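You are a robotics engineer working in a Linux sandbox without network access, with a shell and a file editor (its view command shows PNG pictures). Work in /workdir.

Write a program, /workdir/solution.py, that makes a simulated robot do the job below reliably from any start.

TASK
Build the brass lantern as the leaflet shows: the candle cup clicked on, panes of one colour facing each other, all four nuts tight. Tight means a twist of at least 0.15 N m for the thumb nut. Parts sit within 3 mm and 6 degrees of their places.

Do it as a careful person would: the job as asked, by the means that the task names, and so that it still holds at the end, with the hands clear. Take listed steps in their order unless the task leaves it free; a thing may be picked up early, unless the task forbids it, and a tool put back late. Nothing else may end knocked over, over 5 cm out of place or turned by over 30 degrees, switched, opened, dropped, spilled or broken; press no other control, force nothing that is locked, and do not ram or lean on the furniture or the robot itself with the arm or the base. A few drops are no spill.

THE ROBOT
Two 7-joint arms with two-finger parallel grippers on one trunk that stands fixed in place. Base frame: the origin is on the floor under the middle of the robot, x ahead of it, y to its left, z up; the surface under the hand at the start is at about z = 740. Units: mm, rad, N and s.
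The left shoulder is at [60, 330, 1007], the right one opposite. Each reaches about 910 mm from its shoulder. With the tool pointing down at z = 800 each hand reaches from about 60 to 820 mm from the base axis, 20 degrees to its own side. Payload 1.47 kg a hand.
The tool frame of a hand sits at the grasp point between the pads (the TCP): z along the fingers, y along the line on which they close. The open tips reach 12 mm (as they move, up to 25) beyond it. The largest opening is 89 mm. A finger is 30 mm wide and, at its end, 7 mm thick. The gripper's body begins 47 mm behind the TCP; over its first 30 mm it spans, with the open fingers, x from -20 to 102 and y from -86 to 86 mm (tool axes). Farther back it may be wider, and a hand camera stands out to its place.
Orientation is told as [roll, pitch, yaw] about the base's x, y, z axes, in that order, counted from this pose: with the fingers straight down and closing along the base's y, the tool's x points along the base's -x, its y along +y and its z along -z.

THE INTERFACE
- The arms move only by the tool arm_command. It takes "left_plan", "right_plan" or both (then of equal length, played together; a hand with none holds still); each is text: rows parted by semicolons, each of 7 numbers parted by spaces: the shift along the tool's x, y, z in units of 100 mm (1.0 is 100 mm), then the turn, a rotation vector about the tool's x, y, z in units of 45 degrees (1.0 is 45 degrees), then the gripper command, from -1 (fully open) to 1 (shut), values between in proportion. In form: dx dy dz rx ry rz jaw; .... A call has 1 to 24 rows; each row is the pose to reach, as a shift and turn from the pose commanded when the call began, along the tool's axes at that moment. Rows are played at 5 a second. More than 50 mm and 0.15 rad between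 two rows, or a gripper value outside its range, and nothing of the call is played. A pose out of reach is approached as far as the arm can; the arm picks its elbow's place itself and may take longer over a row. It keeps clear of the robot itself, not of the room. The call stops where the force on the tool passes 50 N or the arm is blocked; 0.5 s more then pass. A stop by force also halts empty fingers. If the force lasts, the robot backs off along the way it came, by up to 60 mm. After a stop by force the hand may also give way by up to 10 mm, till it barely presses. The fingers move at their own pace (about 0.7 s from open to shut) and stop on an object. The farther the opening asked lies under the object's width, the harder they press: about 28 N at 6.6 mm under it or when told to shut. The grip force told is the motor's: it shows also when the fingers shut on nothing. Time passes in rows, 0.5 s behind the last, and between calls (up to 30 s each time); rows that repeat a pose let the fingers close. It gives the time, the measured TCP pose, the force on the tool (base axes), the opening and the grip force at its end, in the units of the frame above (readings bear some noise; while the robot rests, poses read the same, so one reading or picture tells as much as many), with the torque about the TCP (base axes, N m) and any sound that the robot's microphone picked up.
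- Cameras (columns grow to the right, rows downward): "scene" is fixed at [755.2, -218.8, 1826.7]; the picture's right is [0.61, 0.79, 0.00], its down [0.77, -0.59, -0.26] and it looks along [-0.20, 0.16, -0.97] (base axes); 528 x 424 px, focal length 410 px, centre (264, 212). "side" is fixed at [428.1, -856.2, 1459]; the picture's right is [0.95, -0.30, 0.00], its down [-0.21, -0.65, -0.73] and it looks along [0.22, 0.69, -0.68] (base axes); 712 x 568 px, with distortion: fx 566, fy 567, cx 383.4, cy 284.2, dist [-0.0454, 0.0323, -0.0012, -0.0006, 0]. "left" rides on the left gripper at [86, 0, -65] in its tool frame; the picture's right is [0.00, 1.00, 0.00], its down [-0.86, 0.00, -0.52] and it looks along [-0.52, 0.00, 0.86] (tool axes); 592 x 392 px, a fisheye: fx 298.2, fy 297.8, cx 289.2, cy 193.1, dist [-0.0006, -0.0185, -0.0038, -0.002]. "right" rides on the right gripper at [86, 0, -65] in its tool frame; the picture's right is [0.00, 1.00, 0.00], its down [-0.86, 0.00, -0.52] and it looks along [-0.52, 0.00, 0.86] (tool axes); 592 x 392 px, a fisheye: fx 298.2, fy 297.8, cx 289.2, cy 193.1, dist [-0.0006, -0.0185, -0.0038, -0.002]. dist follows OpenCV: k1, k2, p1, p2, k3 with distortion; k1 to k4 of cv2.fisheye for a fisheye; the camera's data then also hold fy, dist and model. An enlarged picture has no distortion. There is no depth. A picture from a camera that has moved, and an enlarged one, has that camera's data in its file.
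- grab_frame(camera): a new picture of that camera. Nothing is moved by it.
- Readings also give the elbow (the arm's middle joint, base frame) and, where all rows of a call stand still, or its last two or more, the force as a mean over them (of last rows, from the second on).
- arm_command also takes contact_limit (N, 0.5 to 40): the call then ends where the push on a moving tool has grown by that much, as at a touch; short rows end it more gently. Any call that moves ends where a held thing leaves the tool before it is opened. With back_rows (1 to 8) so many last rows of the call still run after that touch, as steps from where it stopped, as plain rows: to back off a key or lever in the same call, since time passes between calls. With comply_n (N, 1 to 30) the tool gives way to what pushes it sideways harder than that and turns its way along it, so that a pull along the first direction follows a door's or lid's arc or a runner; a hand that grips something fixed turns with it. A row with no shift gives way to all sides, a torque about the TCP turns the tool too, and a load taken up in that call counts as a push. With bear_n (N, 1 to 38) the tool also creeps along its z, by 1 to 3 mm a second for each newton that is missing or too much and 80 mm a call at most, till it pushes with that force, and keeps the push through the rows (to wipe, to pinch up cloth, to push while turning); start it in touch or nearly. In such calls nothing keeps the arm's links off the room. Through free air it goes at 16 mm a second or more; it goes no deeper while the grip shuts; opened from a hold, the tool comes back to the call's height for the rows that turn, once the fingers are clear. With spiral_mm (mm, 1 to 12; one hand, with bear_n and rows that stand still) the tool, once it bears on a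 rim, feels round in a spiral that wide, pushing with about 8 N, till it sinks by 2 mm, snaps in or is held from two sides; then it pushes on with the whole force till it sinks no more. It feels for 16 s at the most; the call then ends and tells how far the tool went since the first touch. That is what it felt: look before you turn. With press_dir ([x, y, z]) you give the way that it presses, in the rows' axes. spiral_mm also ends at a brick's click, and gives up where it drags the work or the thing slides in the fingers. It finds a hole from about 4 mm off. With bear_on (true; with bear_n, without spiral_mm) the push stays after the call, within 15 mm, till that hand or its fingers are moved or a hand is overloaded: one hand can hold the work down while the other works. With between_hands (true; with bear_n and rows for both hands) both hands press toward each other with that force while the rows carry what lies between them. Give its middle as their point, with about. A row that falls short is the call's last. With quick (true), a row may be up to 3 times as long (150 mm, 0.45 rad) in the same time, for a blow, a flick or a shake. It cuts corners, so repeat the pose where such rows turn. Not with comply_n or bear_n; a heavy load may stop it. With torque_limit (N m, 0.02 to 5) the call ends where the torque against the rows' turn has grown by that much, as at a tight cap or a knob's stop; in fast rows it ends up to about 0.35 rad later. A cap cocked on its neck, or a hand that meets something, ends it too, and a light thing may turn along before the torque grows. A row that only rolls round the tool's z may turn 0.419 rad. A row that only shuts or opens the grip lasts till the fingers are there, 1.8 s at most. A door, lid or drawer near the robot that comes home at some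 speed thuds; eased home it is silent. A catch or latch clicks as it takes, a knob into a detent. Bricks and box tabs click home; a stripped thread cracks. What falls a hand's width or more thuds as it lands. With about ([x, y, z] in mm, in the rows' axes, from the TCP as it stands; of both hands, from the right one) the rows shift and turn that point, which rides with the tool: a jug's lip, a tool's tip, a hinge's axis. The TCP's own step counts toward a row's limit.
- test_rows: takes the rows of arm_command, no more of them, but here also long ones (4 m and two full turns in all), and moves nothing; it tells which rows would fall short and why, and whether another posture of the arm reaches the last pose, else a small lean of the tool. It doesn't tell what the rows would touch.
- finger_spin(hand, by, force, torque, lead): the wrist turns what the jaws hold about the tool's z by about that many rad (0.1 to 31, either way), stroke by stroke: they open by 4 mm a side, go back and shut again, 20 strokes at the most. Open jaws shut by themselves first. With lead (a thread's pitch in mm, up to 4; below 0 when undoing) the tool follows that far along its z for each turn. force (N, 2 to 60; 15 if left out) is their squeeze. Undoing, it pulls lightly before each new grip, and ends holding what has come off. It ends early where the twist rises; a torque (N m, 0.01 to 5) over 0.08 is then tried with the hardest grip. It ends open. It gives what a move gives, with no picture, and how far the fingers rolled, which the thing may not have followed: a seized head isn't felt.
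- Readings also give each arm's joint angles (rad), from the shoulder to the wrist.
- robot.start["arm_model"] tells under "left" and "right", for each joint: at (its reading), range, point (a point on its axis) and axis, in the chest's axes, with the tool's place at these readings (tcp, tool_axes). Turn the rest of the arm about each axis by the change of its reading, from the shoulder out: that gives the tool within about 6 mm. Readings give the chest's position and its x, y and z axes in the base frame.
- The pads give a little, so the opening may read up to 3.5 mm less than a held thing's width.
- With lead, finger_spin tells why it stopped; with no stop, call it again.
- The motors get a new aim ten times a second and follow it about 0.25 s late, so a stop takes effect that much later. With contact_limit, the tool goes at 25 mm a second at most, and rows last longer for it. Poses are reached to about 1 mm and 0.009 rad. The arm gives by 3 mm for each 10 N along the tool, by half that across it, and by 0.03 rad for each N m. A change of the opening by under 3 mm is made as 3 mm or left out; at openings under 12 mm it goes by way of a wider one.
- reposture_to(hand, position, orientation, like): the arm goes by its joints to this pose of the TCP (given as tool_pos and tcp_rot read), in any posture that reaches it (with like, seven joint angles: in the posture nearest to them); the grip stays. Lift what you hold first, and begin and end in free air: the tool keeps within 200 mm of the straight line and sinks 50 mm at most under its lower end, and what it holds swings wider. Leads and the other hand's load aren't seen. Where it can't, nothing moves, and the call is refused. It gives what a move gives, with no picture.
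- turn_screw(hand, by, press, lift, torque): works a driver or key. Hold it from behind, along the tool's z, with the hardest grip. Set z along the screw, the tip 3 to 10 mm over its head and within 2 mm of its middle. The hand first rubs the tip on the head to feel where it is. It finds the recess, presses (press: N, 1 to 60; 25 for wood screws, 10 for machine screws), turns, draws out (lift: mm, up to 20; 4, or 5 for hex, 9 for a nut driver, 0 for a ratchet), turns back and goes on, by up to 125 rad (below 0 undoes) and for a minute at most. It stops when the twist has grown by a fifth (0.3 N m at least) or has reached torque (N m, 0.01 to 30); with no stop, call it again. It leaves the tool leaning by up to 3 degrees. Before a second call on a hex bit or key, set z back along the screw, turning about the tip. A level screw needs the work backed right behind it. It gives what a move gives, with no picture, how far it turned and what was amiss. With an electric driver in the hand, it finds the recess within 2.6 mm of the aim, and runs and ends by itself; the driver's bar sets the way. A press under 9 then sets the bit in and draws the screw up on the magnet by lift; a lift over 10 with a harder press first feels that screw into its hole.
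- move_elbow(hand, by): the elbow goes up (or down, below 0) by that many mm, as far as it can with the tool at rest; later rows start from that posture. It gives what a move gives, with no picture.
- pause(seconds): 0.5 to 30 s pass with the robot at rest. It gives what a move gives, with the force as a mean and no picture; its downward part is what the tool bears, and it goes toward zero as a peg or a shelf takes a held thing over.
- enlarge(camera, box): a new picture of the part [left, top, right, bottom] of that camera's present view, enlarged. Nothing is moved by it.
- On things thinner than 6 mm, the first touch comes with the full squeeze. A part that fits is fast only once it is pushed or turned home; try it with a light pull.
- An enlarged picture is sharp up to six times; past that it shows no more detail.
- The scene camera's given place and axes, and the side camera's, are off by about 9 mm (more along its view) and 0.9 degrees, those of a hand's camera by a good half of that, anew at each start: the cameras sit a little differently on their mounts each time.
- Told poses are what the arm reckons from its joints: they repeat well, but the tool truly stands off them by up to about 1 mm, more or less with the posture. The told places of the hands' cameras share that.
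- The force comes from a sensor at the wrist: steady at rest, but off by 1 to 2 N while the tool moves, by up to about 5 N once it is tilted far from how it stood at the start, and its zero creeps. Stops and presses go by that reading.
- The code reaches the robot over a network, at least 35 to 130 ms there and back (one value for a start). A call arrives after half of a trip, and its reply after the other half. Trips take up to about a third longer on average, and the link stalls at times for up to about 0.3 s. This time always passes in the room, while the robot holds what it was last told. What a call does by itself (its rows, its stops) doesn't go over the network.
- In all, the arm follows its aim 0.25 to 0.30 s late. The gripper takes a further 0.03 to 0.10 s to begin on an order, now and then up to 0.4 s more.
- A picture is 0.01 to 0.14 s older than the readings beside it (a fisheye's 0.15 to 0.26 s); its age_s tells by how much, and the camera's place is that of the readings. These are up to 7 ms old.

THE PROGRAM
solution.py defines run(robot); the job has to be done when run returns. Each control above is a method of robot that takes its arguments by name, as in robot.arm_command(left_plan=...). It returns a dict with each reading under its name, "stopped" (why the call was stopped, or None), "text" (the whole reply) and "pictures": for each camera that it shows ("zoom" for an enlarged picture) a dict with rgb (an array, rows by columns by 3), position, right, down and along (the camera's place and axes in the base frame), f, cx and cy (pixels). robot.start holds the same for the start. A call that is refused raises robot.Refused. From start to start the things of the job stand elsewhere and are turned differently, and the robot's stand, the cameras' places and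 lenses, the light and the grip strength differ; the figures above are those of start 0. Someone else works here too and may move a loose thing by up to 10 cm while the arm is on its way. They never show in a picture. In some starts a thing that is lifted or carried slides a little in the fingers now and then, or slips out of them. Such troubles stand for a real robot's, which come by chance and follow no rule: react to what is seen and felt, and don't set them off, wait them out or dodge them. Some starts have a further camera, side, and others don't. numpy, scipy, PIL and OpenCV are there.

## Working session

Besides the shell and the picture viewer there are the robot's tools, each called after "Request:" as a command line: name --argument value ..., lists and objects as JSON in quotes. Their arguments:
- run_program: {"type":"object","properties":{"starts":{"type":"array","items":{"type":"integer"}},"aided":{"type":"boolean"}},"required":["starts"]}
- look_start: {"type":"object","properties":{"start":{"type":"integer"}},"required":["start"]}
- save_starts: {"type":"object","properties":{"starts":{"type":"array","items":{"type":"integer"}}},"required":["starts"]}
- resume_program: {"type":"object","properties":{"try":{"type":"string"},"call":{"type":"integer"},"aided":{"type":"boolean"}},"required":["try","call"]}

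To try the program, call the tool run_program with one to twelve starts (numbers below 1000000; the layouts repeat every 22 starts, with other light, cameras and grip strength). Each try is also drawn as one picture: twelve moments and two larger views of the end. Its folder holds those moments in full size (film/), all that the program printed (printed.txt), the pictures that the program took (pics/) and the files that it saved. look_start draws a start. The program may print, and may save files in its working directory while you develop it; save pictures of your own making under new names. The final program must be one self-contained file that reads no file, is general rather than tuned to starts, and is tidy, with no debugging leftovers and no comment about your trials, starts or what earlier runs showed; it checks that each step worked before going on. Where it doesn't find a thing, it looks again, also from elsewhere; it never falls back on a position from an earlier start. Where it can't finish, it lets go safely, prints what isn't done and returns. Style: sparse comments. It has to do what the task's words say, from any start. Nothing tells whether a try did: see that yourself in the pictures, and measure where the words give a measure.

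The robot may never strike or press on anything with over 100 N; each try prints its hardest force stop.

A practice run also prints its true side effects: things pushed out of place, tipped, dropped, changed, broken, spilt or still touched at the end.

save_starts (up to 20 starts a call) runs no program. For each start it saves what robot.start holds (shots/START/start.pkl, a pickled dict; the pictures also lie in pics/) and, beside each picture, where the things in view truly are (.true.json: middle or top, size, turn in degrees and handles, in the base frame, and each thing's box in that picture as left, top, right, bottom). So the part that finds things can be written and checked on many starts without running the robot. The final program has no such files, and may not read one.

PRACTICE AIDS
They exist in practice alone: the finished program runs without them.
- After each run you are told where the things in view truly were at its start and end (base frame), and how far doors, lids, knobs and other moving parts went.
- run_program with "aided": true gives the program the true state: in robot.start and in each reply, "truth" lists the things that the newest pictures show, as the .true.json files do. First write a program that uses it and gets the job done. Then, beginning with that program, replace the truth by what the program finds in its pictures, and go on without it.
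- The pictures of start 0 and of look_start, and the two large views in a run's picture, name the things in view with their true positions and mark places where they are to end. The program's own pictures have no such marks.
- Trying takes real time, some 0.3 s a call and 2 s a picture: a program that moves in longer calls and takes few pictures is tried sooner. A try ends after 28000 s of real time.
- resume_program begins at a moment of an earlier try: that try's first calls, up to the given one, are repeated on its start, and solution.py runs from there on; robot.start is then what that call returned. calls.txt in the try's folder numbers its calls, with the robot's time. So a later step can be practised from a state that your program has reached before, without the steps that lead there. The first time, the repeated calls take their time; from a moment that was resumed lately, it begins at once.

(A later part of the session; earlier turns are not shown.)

```bash
cd /workdir; cat src/d_fit.py src/e_hand.py
```

```text
# ---------------------------------------------------------------- pictures

LENS_TILT = 31.2 * DEG
LENS = frame((86, 0, -65), np.array([[0, 1, 0], [-np.cos(LENS_TILT), 0, -np.sin(LENS_TILT)],
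                                     [-np.sin(LENS_TILT), 0, np.cos(LENS_TILT)]]).T)


class View:
    """A hand camera's picture; mount is the camera's true place relative to its told one."""

    def __init__(self, picture, mount, opening=89.0, table=None):
        self.rgb = np.ascontiguousarray(picture["rgb"])
        self.focal = np.array([picture["f"], picture.get("fy", picture["f"])])
        self.centre = np.array([picture["cx"], picture["cy"]]) - 0.5
        self.dist = picture["dist"] if picture.get("model") == "fisheye" else None
        u, _, vt = np.linalg.svd(np.array([picture["right"], picture["down"], picture["along"]]).T)
        self.told = frame(picture["position"], u @ vt)
        self.tool = self.told @ inv(LENS)
        self.pose = self.told @ mount
        self.table, self.fingers = table, [(finger_shape(round(opening)), self.tool)]
        self.maps = {}

    @property
    def eye(self):
        return self.pose[:3, 3]

    def bend(self, angle):
        return 1 + angle ** 2 * np.polyval(self.dist[::-1], angle ** 2)

    def project(self, points):
        v = (points - self.eye) @ self.pose[:3, :3]
        if self.dist is None:
            return v[..., :2] / np.maximum(v[..., 2:], 1e-3) * self.focal + self.centre
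        r = np.hypot(v[..., :1], v[..., 1:2]) + 1e-9
        angle = np.minimum(np.arctan2(r, v[..., 2:]), 1.4)
        return v[..., :2] / r * angle * self.bend(angle) * self.focal + self.centre

    def rays(self, pixels):
        """Directions in the camera's axes."""
        x = (pixels - self.centre) / self.focal
        if self.dist is None:
            return unit(np.c_[x, np.ones(len(x))])
        angle = r = norm(x, axis=1, keepdims=True)
        for _ in range(10):
            angle = r / self.bend(angle)
        return np.c_[unit(x) * np.sin(angle), np.cos(angle)]

    def inside(self, pixels, margin=3):
        within = ((pixels > margin) & (pixels < np.array(self.rgb.shape[1::-1]) - 1 - margin)).all(-1)
        return within if self.dist is None else within & (norm(pixels - self.centre, axis=-1) < 0.97 * self.focal[0])

    def image(self, level):
        if level not in self.maps:
            self.maps[level] = (cv2.pyrDown(self.image(level - 1)) if level
                                else cv2.GaussianBlur(self.rgb.astype(np.float32), (0, 0), 0.7))
        return self.maps[level]

    def grain(self, level):
        """Edge direction per pixel, as a doubled angle whose length saturates with contrast."""
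        if ("grain", level) not in self.maps:
            gx, gy = (cv2.Sobel(self.image(level), cv2.CV_32F, *d, scale=1 / 8) for d in ((1, 0), (0, 1)))
            xx, xy, yy = (gx * gx).sum(2), (gx * gy).sum(2), (gy * gy).sum(2)
            field = np.dstack([xx - yy, 2 * xy]) / (xx + yy + 60)[..., None]
            self.maps["grain", level] = cv2.GaussianBlur(field, (0, 0), 0.6)
        return self.maps["grain", level]


def lookup(image, pixels):
    flat = pixels.astype(np.float32).reshape(len(pixels), -1, 2)
    values = cv2.remap(image, flat, None, cv2.INTER_LINEAR, borderMode=cv2.BORDER_REPLICATE)
    return values.reshape(pixels.shape[:-1] + image.shape[2:])


class Edges:
    """The edge points of a shape that a view shows, and how they move when the shape does."""

    def __init__(self, view, shape, pose, others=(), most=400):
        self.view = view
        eye = apply(inv(pose), view.eye)
        sight = eye - shape.points
        left, right = (sight * shape.left).sum(1) > 0, (sight * shape.right).sum(1) > 0
        index = np.flatnonzero(np.where(shape.smooth, left ^ right, left | right))
        points = apply(pose, shape.points[index])
        pixels = view.project(points)
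        step = view.project(points + 0.1 * shape.tangents[index] @ pose[:3, :3].T) - pixels
        keep = np.flatnonzero(view.inside(pixels))
        length = np.cumsum(norm(step[keep], axis=1))
        if len(keep):
            stride = max(length[-1] / most, np.percentile(np.diff(length, prepend=0), 80))
            keep = keep[np.diff(length // stride, prepend=-1) > 0]
        keep = keep[~shape.hides(eye, shape.points[index[keep]])]
        self.whole = len(keep)
        ray = apply(pose, shape.middle) - view.eye
        for other, where in [*view.fingers, *others]:
            offset = apply(where, other.middle) - view.eye
            if len(keep) and norm(np.cross(offset, unit(ray))) < other.radius + shape.radius:
                back = inv(where)
                keep = keep[~other.hides(apply(back, view.eye), apply(back, points[keep]))]
        self.index, self.points, self.pixels = index[keep], points[keep], pixels[keep]
        self.along = unit(step[keep])
        self.across = self.along[:, ::-1] * [1, -1]
        self.rate = np.stack([view.project(self.points + 0.1 * a) - self.pixels for a in (X, Y, Z)], 2) / 0.1
        self.scale = np.median(norm(self.rate, axis=(1, 2))) / 2 ** 0.5 if len(keep) else 1.0

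    def motion(self, pivot):
        """Pixel shift per step along, and per turn about, the axes of the pivot frame."""
        swing = np.cross((self.points - pivot[:3, 3])[:, None], self.rate)
        return np.concatenate([self.rate @ pivot[:3, :3], swing @ pivot[:3, :3]], 2)

    def level(self, blur):
        return int(np.clip(np.round(np.log2(blur * self.scale)), 0, 4))

    def agreement(self, blur, pixels=None):
        level = self.level(blur)
        field = lookup(self.view.grain(level), (self.pixels[None] if pixels is None else pixels) / 2 ** level)
        nx, ny = self.across.T
        return field[..., 0] * (nx * nx - ny * ny) + field[..., 1] * (2 * nx * ny)

    def offsets(self, reach):
        """Signed pixel distances to the likeliest edge across each point, and a trust in each."""
        level = self.level(reach / 4)
        size = 2 ** level
        reach = max(reach * self.scale / size, 1.5)
        steps = np.arange(-np.ceil(reach) - 2, np.ceil(reach) + 2.1, 0.5)
        grid = (self.pixels[:, None, None] / size + steps[:, None, None] * self.across[:, None, None]
                + np.array([-1.5, 0, 1.5])[:, None] * self.along[:, None, None])
        profile = lookup(self.view.image(level), grid).mean(2)
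        slope = norm(profile[:, 2:] - profile[:, :-2], axis=2)
        before, middle, after = slope[:, :-2], slope[:, 1:-1], slope[:, 2:]
        steps = steps[2:-2]
        trust = middle ** 2 / (middle ** 2 + 36) * ((middle >= before) & (middle > after))
        merit = trust * middle ** 0.25 * np.exp(-(steps / reach) ** 2)
        best = np.arange(len(merit)), merit.argmax(1)
        fine = 0.25 * (after[best] - before[best]) / np.maximum(2 * middle[best] - before[best] - after[best], 1e-6)
        return (steps[best[1]] + np.clip(fine, -0.5, 0.5)) * size, trust[best]


class Fit:
    """Fits a shape's pose to views. spread: the prior's deviations along and about the pivot's axes."""

    def __init__(self, shape, pose, views, others, spread, pivot=None):
        self.shape, self.views, self.others = shape, views, others
        self.spread = np.array(spread, float) * [1, 1, 1, DEG, DEG, DEG]
        self.pivot = frame(apply(pose, shape.middle)) if pivot is None else pivot
        self.first, self.step = pose, np.zeros(6)
        self.score = 0.0

    @property
    def pose(self):
        return self.pivot @ frame(self.step[:3], rot(self.step[3:])) @ inv(self.pivot) @ self.first

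    def edges(self, most):
        found = [Edges(view, self.shape, self.pose, self.others, most) for view in self.views]
        pivot = self.pivot @ shift(*self.step[:3])
        return [(e, e.motion(pivot)) for e in found if len(e.index) > 5]

    def search(self, blur, count=1200):
        """Random search over the prior's range, narrowing round the best few."""
        edges = self.edges(160)
        if not edges:
            return self
        width = np.minimum(2.5 * self.spread, 1e3)
        fine = np.minimum(self.spread, blur * np.r_[1, 1, 1, [1.5 / self.shape.radius] * 3])
        tries = RANDOM.uniform(-1, 1, (count, 6)) * width - self.step
        tries[0] = 0
        for blur, width in ((blur, fine), (blur / 2, fine / 2), (blur / 3, fine / 4), (blur / 4, fine)):
            score = sum(e.agreement(blur, e.pixels + (m @ tries.T).transpose(2, 0, 1)).sum(1) for e, m in edges)
            score /= sum(len(e.index) for e, _ in edges)
            score -= 0.003 * (((self.step + tries) / (self.spread + 1e-9)) ** 2).sum(1)
            best = tries[np.argsort(-score)[:12]]
            tries = np.vstack([best, np.repeat(best, 24, 0) + RANDOM.normal(size=(288, 6)) * width])
        self.step, self.score = self.step + best[0], score.max()
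        return self

    def refine(self, reaches=(1.5, 1.0, 0.6, 0.4)):
        for reach in reaches:
            rows, misses, trusts = [], [], []
            for e, motion in self.edges(500):
                offset, trust = e.offsets(reach)
                noise = 0.4 + 0.25 * reach * e.scale
                rows.append((e.across[:, :, None] * motion).sum(1) * self.spread / noise)
                misses.append(offset / noise)
                trusts.append(trust)
            if not rows:
                self.score = 0.0
                return self
            rows, misses, trusts = np.vstack(rows), np.concatenate(misses), np.concatenate(trusts)
            now, change = self.step / (self.spread + 1e-12), np.zeros(6)
            for _ in range(6):
                weight = 0.25 * trusts / (1 + (misses - rows @ change) ** 2 / 2) ** 2
                normal = rows.T @ (rows * weight[:, None]) + np.eye(6)
                change = np.linalg.solve(normal, rows.T @ (weight * misses) - now)
            self.step = self.step + change * self.spread
            self.doubt = np.sqrt(np.diag(inv(normal))) * self.spread
        edges = [e for e, _ in self.edges(500)]
        enough = max(sum(len(e.index) for e in edges), 0.4 * sum(e.whole for e in edges), 30)
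        self.score = sum(e.agreement(0.3).sum() for e in edges) / enough
        return self


# ---------------------------------------------------------------- hands

DOWN = np.diag([1.0, -1.0, -1.0])
WIDEST = 88.9


def tool_pose(p, swing, lean=(0, 0, 0)):
    """Fingers down and the camera towards the heading swing, then leant by a level rotation vector."""
    return frame(p, rot(lean) @ rot(Z * swing) @ DOWN)


def swing_and_lean(T, near):
    lean = between(-Z, T[:3, 2])
    return near + wrap(heading(rot(-lean) @ T[:3, 0]) - near), lean


class Mishap(Exception):
    """Something that a new look and another try may put right; part is a thing whose place is in doubt."""

    def __init__(self, text, part=None):
        super().__init__(text)
        self.part = part


class NoWay(Mishap):
    """No grasp takes the part from where it is to where it is wanted."""


class Hand:
    def __init__(self, robot, name, readings):
        self.robot, self.name, self.readings = robot, name, readings
        self.side = 1 if name == "left" else -1
        self.shoulder = np.array(readings["chest position"]) + robot.start["arm_model"][name]["point"][0]
        self.lens = robot.start["pictures"][name]
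        self.mount, self.table = np.eye(4), None
        self.width, self.load, self.grasp = WIDEST, None, None
        self.aim, self.drift, self.role = self.pose, 1.0, "working"

    def call(self, control, **arguments):
        reply = getattr(self.robot, control)(**arguments)
        self.readings.update(reply)
        return reply

    def read(self, what):
        return np.array(self.readings[f"{self.name}_{what}"], float)

    @property
    def pose(self):
        R = Rotation.from_euler("xyz", self.read("tcp_rot")).as_matrix() @ np.diag([-1.0, 1, -1])
        return frame(self.read("tool_pos"), R)

    @property
    def opening(self):
        return float(self.read("opening"))

    @property
    def in_hand(self):
        return inv(self.grasp.pose)

    def wound(self, outward):
        """Whether a joint is on its way to its stop, or would be if the arm reached outward."""
        base, lean, upper, _, forearm, bend, _ = self.read("joint angles")
        return max(abs(base) - 0.4, abs(upper) - 0.4, abs(forearm)) > 1.8 or bend < -0.3 or (
            outward and lean < 0 and abs(upper) > 0.45)

    def bearing(self, T):
        return heading(T[:3, 3] - self.shoulder)

    def posture(self, T):
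        """With the elbow up: the reach to spare in mm, the wrist's bend and roll, and the forearm's twist."""
        z = T[..., :3, 2]
        forearm = flange = T[..., :3, 3] - 247 * z - self.shoulder
        for _ in range(3):
            out = unit(forearm - dot(forearm, z)[..., None] * z)
            wrist = flange - 76 * out
            reach, way = norm(wrist, axis=-1, keepdims=True), unit(wrist)
            drop = np.arccos(np.minimum((351 ** 2 + reach ** 2 - 298 ** 2) / (702 * reach), 1)) + 12.75 * DEG
            forearm = np.cos(drop) * way - np.sin(drop) * unit(Z - way * way[..., 2:])
        roll = np.arctan2(dot(out, T[..., :3, 1]), dot(out, T[..., :3, 0]))
        bend = dot(forearm, z)
        twist = dot(unit(z - bend[..., None] * forearm), unit(forearm * forearm[..., 2:] - Z))
        return 649 - reach[..., 0], np.arccos(np.clip(bend, -1, 1)), roll, np.arccos(np.clip(twist, -1, 1))

    def strain(self, T):
        """How awkward a pose is; infinite if the arm can't take it."""
        spare, bend, roll, twist = self.posture(T)
        lean = np.arccos(np.clip(-T[..., 2, 2], -1, 1))
        cost = (lean ** 2 + 0.3 * (np.maximum(40 - spare, 0) / 30) ** 2 + 2 * np.maximum(0.45 - bend, 0)
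                + 0.02 * roll ** 2 + 0.3 * np.maximum(abs(roll) - 2, 0) + 0.5 * np.maximum(twist - 1.1, 0))
        possible = (spare > 5) & (abs(roll) < 2.55) & (abs(bend - 1.2) < 1) & (twist < 1.6) & (lean < 1.4)
        return np.where(possible, cost, np.inf)

    def within_reach(self, T):
        for _ in range(40):
            if self.posture(T)[0] > 8:
                break
            T = frame(5 * unit((self.shoulder - T[:3, 3]) * [1, 1, 0])) @ T
        return T

    def path(self, goals, stride, sweep, start=None):
        """Poses through the goals; the wrist never rolls across its end stop."""
        last = self.aim if start is None else start
        _, _, _, _, forearm, _, wrist = self.read("joint angles")
        roll = self.posture(last)[2] if start is not None or abs(forearm) > 1.2 else self.side * wrist
        swing, lean = swing_and_lean(last, self.bearing(last) + roll)
        poses = []
        for goal in goals:
            to_swing, to_lean = swing_and_lean(goal, self.bearing(goal) + self.posture(goal)[2])
            way = goal[:3, 3] - last[:3, 3]
            count = int(1.25 * max(norm(way) / stride, (abs(to_swing - swing) + norm(to_lean - lean)) / sweep)) + 1
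            for t in np.arange(1, count + 1) / count:
                t -= 0.25 * np.sin(2 * np.pi * t) / (2 * np.pi)
                poses.append(tool_pose(last[:3, 3] + way * t, swing + (to_swing - swing) * t, lean + (to_lean - lean) * t))
            last, swing, lean = goal, to_swing, to_lean
        return poses

    def rows(self, poses):
        steps = [inv(self.aim) @ T for T in poses]
        jaw = np.clip(1 - 2 * self.width / WIDEST, -1, 1)
        text = ";".join(" ".join(f"{v:.5f}" for v in (*s[:3, 3] / 100, *rotvec(s) / (np.pi / 4), jaw)) for s in steps)
        return {self.name + "_plan": text}

    def play(self, poses, **options):
        stopped = self.call("arm_command", **self.rows(poses), **options)["stopped"]
        miss = inv(poses[-1]) @ self.pose
        if not stopped and norm(miss[:3, 3]) + 100 * norm(rotvec(miss)) > 8 + norm(self.read("force")):
            stopped = "fell short"
        self.aim, self.drift = (self.pose, 1.0) if stopped else (poses[-1], self.drift)
        return stopped

    def settle(self):
        """Rows count from the commanded pose, which is never told; at rest in free air the measured one shows it."""
        miss = inv(self.aim) @ self.pose
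        self.aim = self.aim @ frame(self.drift * miss[:3, 3], rot(self.drift * rotvec(miss)))
        self.drift = max(self.drift / (1 + self.drift), 0.25)

    def move(self, *goals, stride=45, sweep=0.14, still=1, **options):
        """Goes through the goals; tells why it was stopped, if it was."""
        poses = self.path(goals, stride, sweep)
        poses += poses[-1:] * still
        for part in np.array_split(np.array(poses), -(-len(poses) // 24)):
            stopped = self.play(part, **options)
            if stopped:
                return stopped
        if still:
            self.settle()
        return None

    def grip(self, width):
        self.width = width
        self.play([self.aim])
        return self.opening

    def act(self, control, **arguments):
        """A control that moves this hand by itself."""
        reply = self.call(control, hand=self.name, **arguments)
        self.aim, self.drift = self.pose, 1.0
        return reply

    def unwind(self):
        """Takes up the plainest posture, high over the hand's own side of the table."""
        for bearing in (0.25, 0.6):
            position = self.shoulder + rot(Z * self.side * bearing) @ (560, 0, 45)
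            with suppress(self.robot.Refused):
                return self.act("reposture_to", position=position.tolist(), like=[-bearing, 0.3, 0, 2.2, 0, 1.4, 0],
                                orientation=[0, 0, wrap(self.side * bearing + np.pi)])["stopped"]
        return None

    def outlook(self, T):
        """The view from a tool pose, for its geometry only."""
        right, down, along, position = (T @ LENS)[:3].T
        return View(dict(self.lens, position=position, right=right, down=down, along=along), self.mount)

    def picture(self, points=None, margin=8):
        """The camera's whole view, or an enlarged one of the given points."""
        if points is None:
            picture = self.call("grab_frame", camera=self.name)["pictures"][self.name]
        else:
            pixels = self.outlook(self.pose).project(np.asarray(points))
            size = np.array(self.lens["rgb"].shape[1::-1])
            low, high = np.clip(pixels.min(0) - margin, 0, size - 60), np.clip(pixels.max(0) + margin, 60, size)
            grow = np.maximum(60 - (high - low), 0) / 2
            box = [int(v) for v in (*np.maximum(low - grow, 0), *np.minimum(high + grow, size))]
            picture = self.call("enlarge", camera=self.name, box=box)["pictures"]["zoom"]
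        return View(picture, self.mount, self.opening, self.table)


def calibrate(views):
    """The camera's mount, from the open fingers' outline and from features that the views have in common."""
    mean = copy(views[0])
    mean.rgb = np.mean([view.rgb for view in views], 0).astype(np.uint8)
    mean.pose, mean.fingers, mean.maps = LENS, [], {}
    fingers = Fit(finger_outline(), np.eye(4), [mean], [], (6, 5, 7, 0.6, 0.6, 0.6), frame()).search(5, 4000).search(2).refine()
    seen, told = (inv(LENS) @ fingers.pose)[:3, 3], inv(LENS)[:3, 3]

    sift = cv2.SIFT_create(contrastThreshold=0.02, enable_precise_upscale=True)
    features, pairs = [], []
    for view in views:
        keys, looks = sift.detectAndCompute(cv2.cvtColor(view.rgb, cv2.COLOR_RGB2GRAY), None)
        features.append((np.array([key.pt for key in keys]), looks))
    for i, (pixels, looks) in enumerate(features):
        for j, (pixels2, looks2) in enumerate(features[:i]):
            matches = [(a.queryIdx, a.trainIdx) for a, b in cv2.BFMatcher().knnMatch(looks, looks2, k=2)
                       if a.distance < 0.8 * b.distance]
            a, b = np.array(matches, int).reshape(-1, 2).T
            moved = norm(pixels[a] - pixels2[b], axis=1) > 4
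            pairs.append((i, j, views[i].rays(pixels[a[moved]]), views[j].rays(pixels2[b[moved]])))

    def misses(x):
        poses = [view.told @ frame(x[:3] + d[:3], rot(x[3:6] + d[3:])) for view, d in zip(views, x[6:].reshape(-1, 6))]
        out = []
        for i, j, a, b in pairs:
            a, b, base = a @ poses[i][:3, :3].T, b @ poses[j][:3, :3].T, poses[j][:3, 3] - poses[i][:3, 3]
            one, two = np.cross(base, a), np.cross(base, b)
            out.append(300 * (one * b).sum(1) / np.sqrt((one ** 2 + two ** 2).sum(1)))
        return np.concatenate(out)

    def cost(x, noise):
        miss = misses(x) / noise
        held = (x[:3] + rot(x[3:6]) @ seen - told) / 0.2 * (fingers.score > 0.6)
        return np.r_[np.sign(miss) * np.sqrt(np.log1p(miss ** 2)), x / prior, held]

    prior = np.r_[5, 5, 5, 0.01, 0.01, 0.01, np.tile([0.5, 0.5, 0.5, 0.001, 0.001, 0.001], len(views))]
    x = np.zeros(len(prior))
    for noise in (5, 1.5, 0.6):
        x = least_squares(cost, x, x_scale=prior, args=(noise,), max_nfev=15).x
    mount = frame(x[:3], rot(x[3:6]))
    mean.pose = LENS @ mount
    fingers = Fit(finger_outline(), np.eye(4), [mean], [], (1, 1, 1, 0.05, 0.05, 0.05), frame()).search(1).refine()
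    return inv(LENS) @ inv(fingers.pose) @ LENS @ mount if fingers.score > 0.6 else mount
```

```bash
cd /workdir; cat src/f_find.py src/g_plan.py
```

```text
# ---------------------------------------------------------------- finding things

# How each kind can rest: (tilt, the turn about the vertical after which it looks the same), in degrees.
RESTS = {
    "foot": [(0, 90)], "lantern": [(0, 360)], "roof": [(0, 90)],
    "cup": [(0, 0), (180, 0), (90, 360)], "candle": [(0, 0), (90, 360)], "post": [(0, 90), (90, 180)],
    "panel": [(0, 180), (90, 180)], "pane": [(0, 180), (90, 180)], "nut": [(0, 0), (90, 360), (143.6, 360)],
}
ROUND, SHEETS, TRAYS = ("cup", "candle", "nut"), ("panel", "pane"), ("board", "rack")
WORK_AREA = np.array([(440, -720), (900, 580)], float)


class Part:
    """A part in the lantern has a seat, in the foot's frame, and stands by rise over it till it is home."""

    def __init__(self, kind, colour, pose=np.eye(4), shape=None):
        self.kind, self.colour, self.pose, self.shape = kind, colour, pose, shape or SHAPES[kind]
        self.score, self.seat, self.rise, self.home = 0.0, None, 0.0, False

    def at(self, pose):
        return Part(self.kind, self.colour, pose, self.shape)

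    @property
    def middle(self):
        return apply(self.pose, self.shape.middle)

    @property
    def corners(self):
        return apply(self.pose, self.shape.corners)

    @property
    def gripped(self):
        """The pose once the fingers have shut: a sheet that leans in its slot straightens."""
        return upright(self.pose, 7) if self.kind in SHEETS and self.pose[2, 2] > 0.985 else self.pose

    def distance(self, points):
        return self.shape.distance(apply(inv(self.pose), points))

    def fit(self, views, others, spread, pivot=None):
        """A fit to the views; spread is along and about the pivot's axes, upright ones if none is given."""
        if pivot is None:
            pivot = frame(self.middle) @ turn(Z, heading(self.pose[:3, 0]))
        spread = np.array(spread, float)
        if self.kind in ROUND:
            spread[3:][abs(self.pose[:3, 2] @ pivot[:3, :3]) > 0.9] = 0
        hiding = [(part.shape, part.pose) for part in others if part is not self]
        return Fit(self.shape, self.pose, views, hiding, spread, pivot)


def resting(part, tilt, yaw):
    """The pose that has the part's middle over the origin and its lowest point at height 0."""
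    T = turn(Z, yaw * DEG) @ turn(X, tilt * DEG) @ shift(*-part.shape.middle)
    return shift(z=-apply(T, part.shape.corners)[:, 2].min()) @ T


def rests(part):
    if part.kind in TRAYS:
        return [resting(part, 0, yaw) for yaw in range(-20, 21, 2)]
    step = min(400 / part.shape.radius, 24)
    return [resting(part, tilt, yaw) for tilt, period in RESTS[part.kind] for yaw in np.arange(0, period or 1, step)]


def table_colour(views):
    grid = np.mgrid[500:820:8, -600:500:8, TABLE:TABLE + 1].reshape(3, -1).T
    pixels = [view.project(grid) for view in views]
    seen = np.vstack([lookup(view.image(0), p[view.inside(p)]) for view, p in zip(views, pixels)])
    seen = seen[np.argsort((seen[:, 0] + 8) / (seen[:, 1] + 8))]
    return np.median(seen[len(seen) // 20:len(seen) // 3], 0)


def colours(rgb, table):
    """Which pixels have which colour, judged against the table's own."""
    r, g, b = np.moveaxis(np.log((rgb + 8) / (table + 8)), -1, 0)
    warm, red = r - b, r - g
    return {
        "brass": (warm > 1.08) & (red < 0.27 + 0.22 * warm) & (red > 0.12 + 0.17 * warm),
        "orange": (warm > 0.8) & (red > 0.3 + 0.21 * warm) & (r > -0.05),
        "dark": (warm > 0.5) & (red > 0.2 + 0.27 * warm) & (r < -0.1),
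        "white": (warm > 0.25) & (warm < 0.68) & (red < 0.08 + 0.5 * warm) & (r > 0.1),
        "blue": (warm < 0.55) & (red > 0.09 + 0.5 * warm),
        "wood": (warm > 0.68) & (warm < 1.08) & (red < 0.2 + 0.3 * warm),
        "table": (abs(warm) < 0.17) & (abs(red - 0.5 * warm) < 0.07),
    }


class Survey:
    """For each point of a grid over the table, the share of the views that show each colour there."""
    STEP, RISE = 3, 6

    def __init__(self, views, area):
        self.views = views
        (x0, y0), (x1, y1) = area
        self.grid = np.moveaxis(np.mgrid[x0:x1:self.STEP, y0:y1:self.STEP], 0, -1)
        self.layers, self.labels = {}, []
        for view in views:
            masks = colours(view.image(0), view.table)
            self.names = list(masks)
            label = np.select(list(masks.values()), range(2, len(masks) + 2), 1).astype(np.uint8)
            label[~view.inside(np.moveaxis(np.indices(label.shape)[::-1], 0, -1))] = 0
            for _, _, corners in view.fingers[0][0].solids:
                outline = cv2.convexHull(view.project(apply(view.tool, corners)).astype(np.int32))
                cv2.fillConvexPoly(label, outline, 0)
            self.labels.append(label)

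    def level(self, z):
        return max(round((z - TABLE - 2) / self.RISE), 0)

    def share(self, colour, level):
        if level not in self.layers:
            points = np.dstack([self.grid, np.full(self.grid.shape[:2], TABLE + 2 + level * self.RISE)])
            seen = np.array([cv2.remap(label, view.project(points).astype(np.float32), None, cv2.INTER_NEAREST)
                             for view, label in zip(self.views, self.labels)])
            count = np.float32(0.7) + (seen > 0).sum(0, np.float32)
            self.layers[level] = {name: (seen == i + 2).sum(0, np.float32) / count for i, name in enumerate(self.names)}
        return self.layers[level][colour]

    def covered(self, parts, margin):
        """The cells of the grid that lie under or near the parts."""
        mask = np.zeros(self.grid.shape[:2], np.uint8)
        for part in parts:
            mask |= self.cells(part.corners)
        return cv2.distanceTransform(1 - mask, cv2.DIST_L2, 5) <= margin / self.STEP

    def table_outline(self):
        """The corners of the table, as far as the views show it."""
        top = cv2.morphologyEx((self.share("table", 0) > 0.5).astype(np.uint8), cv2.MORPH_OPEN, np.ones((5, 5), np.uint8))
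        return cv2.convexHull(self.grid[top > 0].astype(np.float32))[:, 0]

    def cells(self, outline):
        mask = np.zeros(self.grid.shape[:2], np.uint8)
        cells = np.round((outline[:, :2] - self.grid[0, 0]) / self.STEP).astype(np.int32)
        return cv2.fillConvexPoly(mask, cv2.convexHull(cells[:, ::-1].copy()), 1)

    def table_top(self, outline, parts):
        """Places on the table, and how far each is from its edge and from things that are no part of the job."""
        top = (self.share("table", 0) > 0.3) | self.covered(parts, 30)
        top = cv2.morphologyEx(top.astype(np.uint8), cv2.MORPH_CLOSE, np.ones((9, 9), np.uint8))
        margins = cv2.distanceTransform(np.pad(top * self.cells(outline), 1), cv2.DIST_L2, 5)[1:-1:2, 1:-1:2] * self.STEP
        places = self.grid[::2, ::2][margins > 0]
        return np.c_[places, np.full(len(places), TABLE)], margins[margins > 0]

    def match(self, shape, shares, pose):
        """How well the colour fills the part's outline, and stops there, at each place of the grid."""
        points = apply(pose, shape.points[np.linspace(0, len(shape.points) - 1, 61).astype(int)])
        outward = points - apply(pose, shape.middle)
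        total = 0
        for weight, probes in ((1, points - 2.5 * unit(outward)), (-0.7, points + 7 * unit(outward * [1, 1, 0]))):
            for probe in probes:
                cells = -np.round(probe[:2] / self.STEP).astype(int)
                total = total + weight * np.roll(shares(self.level(probe[2])), cells, (0, 1))
        return total / len(points)

    def find(self, sample, count, known, outline):
        """Up to so many parts like the sample that are not among the known ones, the surest first."""
        poses = [shift(z=TABLE if sample.kind in TRAYS else TABLE + 5) @ pose for pose in rests(sample)]
        free = ~self.covered([part for part in known if part.colour == sample.colour], 5)
        shares = lru_cache(lambda level: self.share(sample.colour, level) * free)
        matches = np.array([self.match(sample.shape, shares, pose) for pose in poses])
        best = matches.max(0) * free * self.cells(outline) * np.interp(self.grid[..., 0], (810, 920), (1, 0.4))
        found = []
        for _ in range(count + 12):
            cell = np.unravel_index(best.argmax(), best.shape)
            if best[cell] < 0.06 or sum(part.score > 0.38 + 0.5 * best[cell] for part in found) >= count:
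                break
            near = norm(self.grid - self.grid[cell], axis=2)
            scores, places = matches[:, near < 10], self.grid[near < 10]
            guesses = [sample.at(shift(*places[scores[i].argmax()]) @ poses[i])
                       for i in np.argsort(-scores.max(1))[:12 if sample.kind in ROUND else 4]]
            part = self.confirm(guesses, known + found)
            if part:
                part.score += 0.5 * best[cell]
                found.append(part)
                best[self.covered([part], 6)] = 0
            best[near < 18] = 0
        return sorted(found, key=lambda part: -part.score)[:count]

    def showing(self, point, within=np.inf):
        """The nearest views that have the point in them."""
        views = [view for view in self.views if view.inside(view.project(point), 15) and norm(view.eye - point) < within]
        return sorted(views, key=lambda view: norm(view.eye - point))[:5]

    def confirm(self, guesses, known):
        guesses = [guess for guess in guesses if not any(overlap(guess, part) for part in known)]
        if not guesses:
            return None
        part = likeliest(guesses, self.showing(guesses[0].middle), known, (2.5, 1.5, 1))
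        return part if part.score > 0.25 else None


def ground(points, known):
    """The height of the table, or of the board or rack on it, under each point."""
    level = np.array(points) * [1, 1, 0] + [0, 0, TABLE + 4]
    height = np.full(len(level), TABLE)
    for tray in known:
        if tray.kind in TRAYS:
            size = tray.shape.corners.max(0)[:2]
            height[(abs(apply(inv(tray.pose), level)[:, :2]) < size).all(1)] = BOARD
    return height


def likeliest(guesses, views, known, reaches):
    """Sets each guess on the ground and fits it; one that lies across an edge may lean."""
    fits = []
    for guess in guesses:
        heights = ground(guess.corners, known) if guess.kind not in TRAYS else np.array([TABLE])
        guess.pose = shift(z=heights.mean() - guess.corners[:, 2].min()) @ guess.pose
        across = np.ptp(heights) > 0
        lean = 220 / guess.shape.radius if across else 2.5 if guess.kind in SHEETS else 1
        turned = min(200 / guess.shape.radius, 8)
        fits.append(guess.fit(views, known, (3, 3, 3 if across else 1, lean, lean, turned)).search(reaches[0], 400))
    parts = []
    for fit in sorted(fits, key=lambda fit: -fit.score)[:4]:
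        part = guesses[0].at(fit.refine(reaches).pose)
        if part.kind in TRAYS:
            part.pose = shift(*part.pose[:2, 3], TABLE) @ turn(Z, heading(part.pose[:3, 0]))
        sunk = (ground(part.corners, known) - part.corners[:, 2]).max() if part.kind not in TRAYS else 0
        part.score = (fit.score - 0.03 * max(abs(sunk) - 2.5, 0)) * (not any(overlap(part, other) for other in known))
        parts.append(part)
    return max(parts, key=lambda part: part.score)


def overlap(a, b):
    if b.kind == "board" and a.kind in ("nut", "cup"):
        return norm(apply(inv(b.pose), a.middle)[:2] - RING) < 16
    if norm(a.middle - b.middle) > a.shape.radius + b.shape.radius or (a.kind in TRAYS) != (b.kind in TRAYS):
        return False
    points = a.middle + 0.7 * (apply(a.pose, a.shape.points[::5]) - a.middle)
    return (b.distance(points) < 1).mean() > 0.15


STOCK = {("board", "wood"): 1, ("rack", "wood"): 1, ("foot", "brass"): 1, ("roof", "brass"): 1, ("post", "dark"): 4,
         ("candle", "white"): 1, ("pane", "blue"): 2, ("pane", "orange"): 2, ("panel", "brass"): 4,
         ("cup", "brass"): 1, ("nut", "brass"): 4}
LOOKALIKES = ("cup", "nut")


# ---------------------------------------------------------------- planning

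# A way to grip a part: the place between the fingers, with z towards the wrist and y the closing direction; the
# width there; the turns about z and y; how far the fingertips reach past the place, and stand aside of it; a cost.
Hold = namedtuple("Hold", "place width step pitches reaches asides cost")
Grasp = namedtuple("Grasp", "pose width opening")
ANY = (*range(-160, 161, 10), -5, 5)
ON_END = turn(X, np.pi / 2)
HOLDS = {
    "cup": [Hold(shift(z=19), 27, 15, ANY, (7, 4), (0, 7, -7), 0)],
    "candle": [Hold(shift(z=46), 21, 15, ANY, (12, 7, 3), (0, 7, -7), 0)],
    "post": [Hold(shift(z=96), 18, 90, ANY, (14, 7, 2), (0, 7, -7), 0)],
    "panel": [Hold(shift(z=27), 3, 180, ANY, (9, 3), (0, 7, -7), 0)],
    "pane": [Hold(shift(z=60), 3, 180, ANY, (12, 6), (0, 7, -7), 0)],
    "roof": [Hold(shift(z=58), 24, 15, (0, 5, -5, 10, -10, 20, -20), (9,), (0,), 0)],
    "nut": [Hold(shift(z=18), 24.8, 15, ANY, (9, 6, 3), (0, 3.5, -3.5, 7, -7), 0),
            Hold(shift(z=16.5) @ ON_END, 33, 180, range(0, 360, 10), (7, 4), (0, 7, -7), 1)],
}


@lru_cache(maxsize=None)
def grasps(kind):
    """Tool poses in the part's own frame, with the widths, openings and costs that go with them."""
    poses, facts = [], []
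    for hold in HOLDS[kind]:
        arounds = np.array([hold.place @ tool_pose((0, 0, 0), angle * DEG) for angle in range(0, 360, hold.step)])
        for pitch, reach, aside in product(hold.pitches, hold.reaches, hold.asides):
            if abs(pitch) >= 30 or not aside or hold.cost:
                turned = arounds @ turn(Y, pitch * DEG) @ shift(aside, 0, reach - tip_depth(hold.width))
                for room, cramped in ((30, 0), (16, 0.2), (8, 0.45)) if kind in SHEETS else ((16, 0), (8, 0.25)):
                    cost = hold.cost + 0.03 * (hold.reaches[0] - reach) + 0.015 * abs(aside) + cramped
                    poses.append(turned)
                    facts += [(hold.width, round(max(hold.width + room, 13)), cost)] * len(turned)
    return np.vstack(poses), *np.array(facts).T


def released(width, opening):
    return round(min(opening, width + 16))


def alike(kind, pose):
    """The poses in which the part is just as well placed."""
    step = 15 if kind in ROUND else 180 if kind in SHEETS else 90
    return [pose @ turn(Z, angle * DEG) for angle in range(0, 360, step)]


def clearance(shape, pose, parts):
    """Roughly the gap between a shape and the parts; the ground may come a little nearer."""
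    points = apply(pose, shape.hull)
    gap = points[:, 2].min() - TABLE + 1.5
    for part in parts:
        near = points[norm(points - part.middle, axis=1) < part.shape.radius + 30]
        if len(near) and near[:, 2].min() < part.corners[:, 2].max() + 40:
            theirs = apply(inv(pose) @ part.pose, part.shape.hull)
            gap = min(gap, min(part.distance(near).min(), shape.distance(theirs).min()) + 1.5 * (part.kind in TRAYS))
    return gap


def lowest(poses, widths):
    """The height of the gripper's lowest point at each pose."""
    heights = np.zeros(poses.shape[:-2])
    for width in np.unique(widths):
        corners = gripper_shape(round(width)).corners
        rows = poses[..., widths == width, 2, :]
        heights[..., widths == width] = (rows[..., :3] @ corners[ConvexHull(corners).vertices].T).min(-1) + rows[..., 3]
    return heights


def plan(hand, part, targets, rises, parts, dislike=None, extra=0.0, tries=0):
    """The easiest (cost, grasp, target) that takes the part to one of the targets, or None.

    rises: the heights over the target at which the hand has to be able to hold it.
    dislike gives each grasp's own cost, extra is each target's.
    After failed tries it asks for more room and adds a random cost, so as to go another way."""
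    held, others, targets = hand.load is part, [other for other in parts if other is not part], np.array(targets)
    poses, widths, openings, costs = (np.array([v]) for v in (*hand.grasp, 0.0)) if held else grasps(part.kind)
    picks = part.gripped @ poses
    usable, costs = np.ones(len(poses), bool), costs + (dislike(poses) if dislike else 0)
    if not held:
        usable &= (abs(picks[:, 2, 1]) < 0.45) & (lowest(picks, widths) > ground(part.corners, parts).min() + 1)
        costs = costs + np.maximum.reduce([hand.strain(T) for T in (picks, picks @ shift(z=-HOVER), shift(z=LIFT) @ picks)])
    index = np.flatnonzero(usable & np.isfinite(costs))
    places = targets[:, None] @ poses[index]
    possible = (abs(places[..., 2, 1]) < 0.2) & (places[..., 2, 2] < -0.15)
    possible &= lowest(places, widths[index]) > ground(targets[:, :3, 3], parts)[:, None] + 1
    totals = np.full(possible.shape, np.inf)
    totals[possible] = np.maximum.reduce([hand.strain(shift(z=rise) @ places[possible]) for rise in (0, *rises)])
    totals += costs[index] + np.reshape(extra, (-1, 1)) + 0.15 * tries * RANDOM.random(len(index))

    @lru_cache(maxsize=None)
    def room_to_pick(i):
        if held:
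            return 10
        room = clearance(gripper_shape(round(openings[i])), picks[i], parts)
        return min(room, clearance(gripper_shape(round(openings[i])), picks[i] @ shift(z=-25), parts)) if room > 2.5 else 0

    @lru_cache(maxsize=None)
    def hidden(i):
        eye = (picks[i] @ shift(z=-HOVER) @ LENS)[:3, 3]
        points = apply(part.pose, part.shape.points[::len(part.shape.points) // 40])
        return np.any([other.shape.hides(*(apply(inv(other.pose), p) for p in (eye, points))) for other in others
                       if norm(other.middle - part.middle) < 200] + [np.zeros(len(points))], 0).mean()

    best, checks = None, 0
    for flat in np.argsort(totals, axis=None):
        k, j = np.unravel_index(flat, totals.shape)
        i = index[j]
        if not totals[k, j] < (best[0] if best else np.inf) or checks + room_to_pick.cache_info().currsize > 900:
            break
        room, shape = room_to_pick(i), gripper_shape(released(widths[i], openings[i]))
        for rise in (0, 25):
            if room >= 2.5:
                room, checks = min(room, clearance(shape, shift(z=rise) @ places[k, j], others)), checks + 1
        if room >= 2.5:
            cost = totals[k, j] + 0.1 * (1 + tries) * max(5 - room, 0) + 1.5 * max(hidden(i) - 0.3, 0) * (not held)
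            if not best or cost < best[0]:
                best = cost, Grasp(poses[i], widths[i], round(openings[i])), targets[k]
    return best


def viewpoint(at, swing, raised, distance=320):
    """The tool pose whose camera looks at a place on the table."""
    T = tool_pose((0, 0, 0), swing * DEG) @ turn(Y, raised * DEG)
    camera = T @ LENS
    return frame(np.array([*at[:2], TABLE]) - distance * camera[:3, 2] - camera[:3, 3], T[:3, :3])


def lookouts(hand, foot):
    """Tool poses on the hand's own side from which its camera sees the lantern and what is held over it."""
    scene = apply(foot, [(x, y, z) for x, y in 1.3 * RODS for z in (0, 230)])
    found = []
    for around, roll, aside, up in product(range(70, 121, 10), range(-90, 91, 15), (-25, 0, 25), (0, 12)):
        back = rot(Z * hand.side * around * DEG) @ rot(-Y * 36 * DEG)
        camera = frame(foot[:3, 3] + 130 * Z + 420 * back[:, 0], back @ np.array([Y, -Z, -X]).T)
        T = camera @ turn(Z, roll * DEG) @ turn(Y, aside * DEG) @ turn(X, -up * DEG) @ inv(LENS)
        view = hand.outlook(T)
        pixels = view.project(scene)
        if view.inside(pixels, 5).all() and pixels[:, 1].max() < 280 and norm((T - foot)[:2, 3]) > 260:
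            found.append(T)
    return np.array(found)


HOVER, LIFT = 55, 35
VIEWPOINTS = {
    "right": [((640, -300), -100, 10), ((660, -480), -20, 22), ((690, -330), 0, 35), ((640, -380), 90, 10),
              ((660, -140), 30, 28), ((650, -30), -60, 15)],
    "left": [((640, 280), 100, 10), ((660, 380), 10, 22), ((690, 250), 0, 35), ((640, 280), -90, 10),
             ((660, 60), -30, 28)],
}
```

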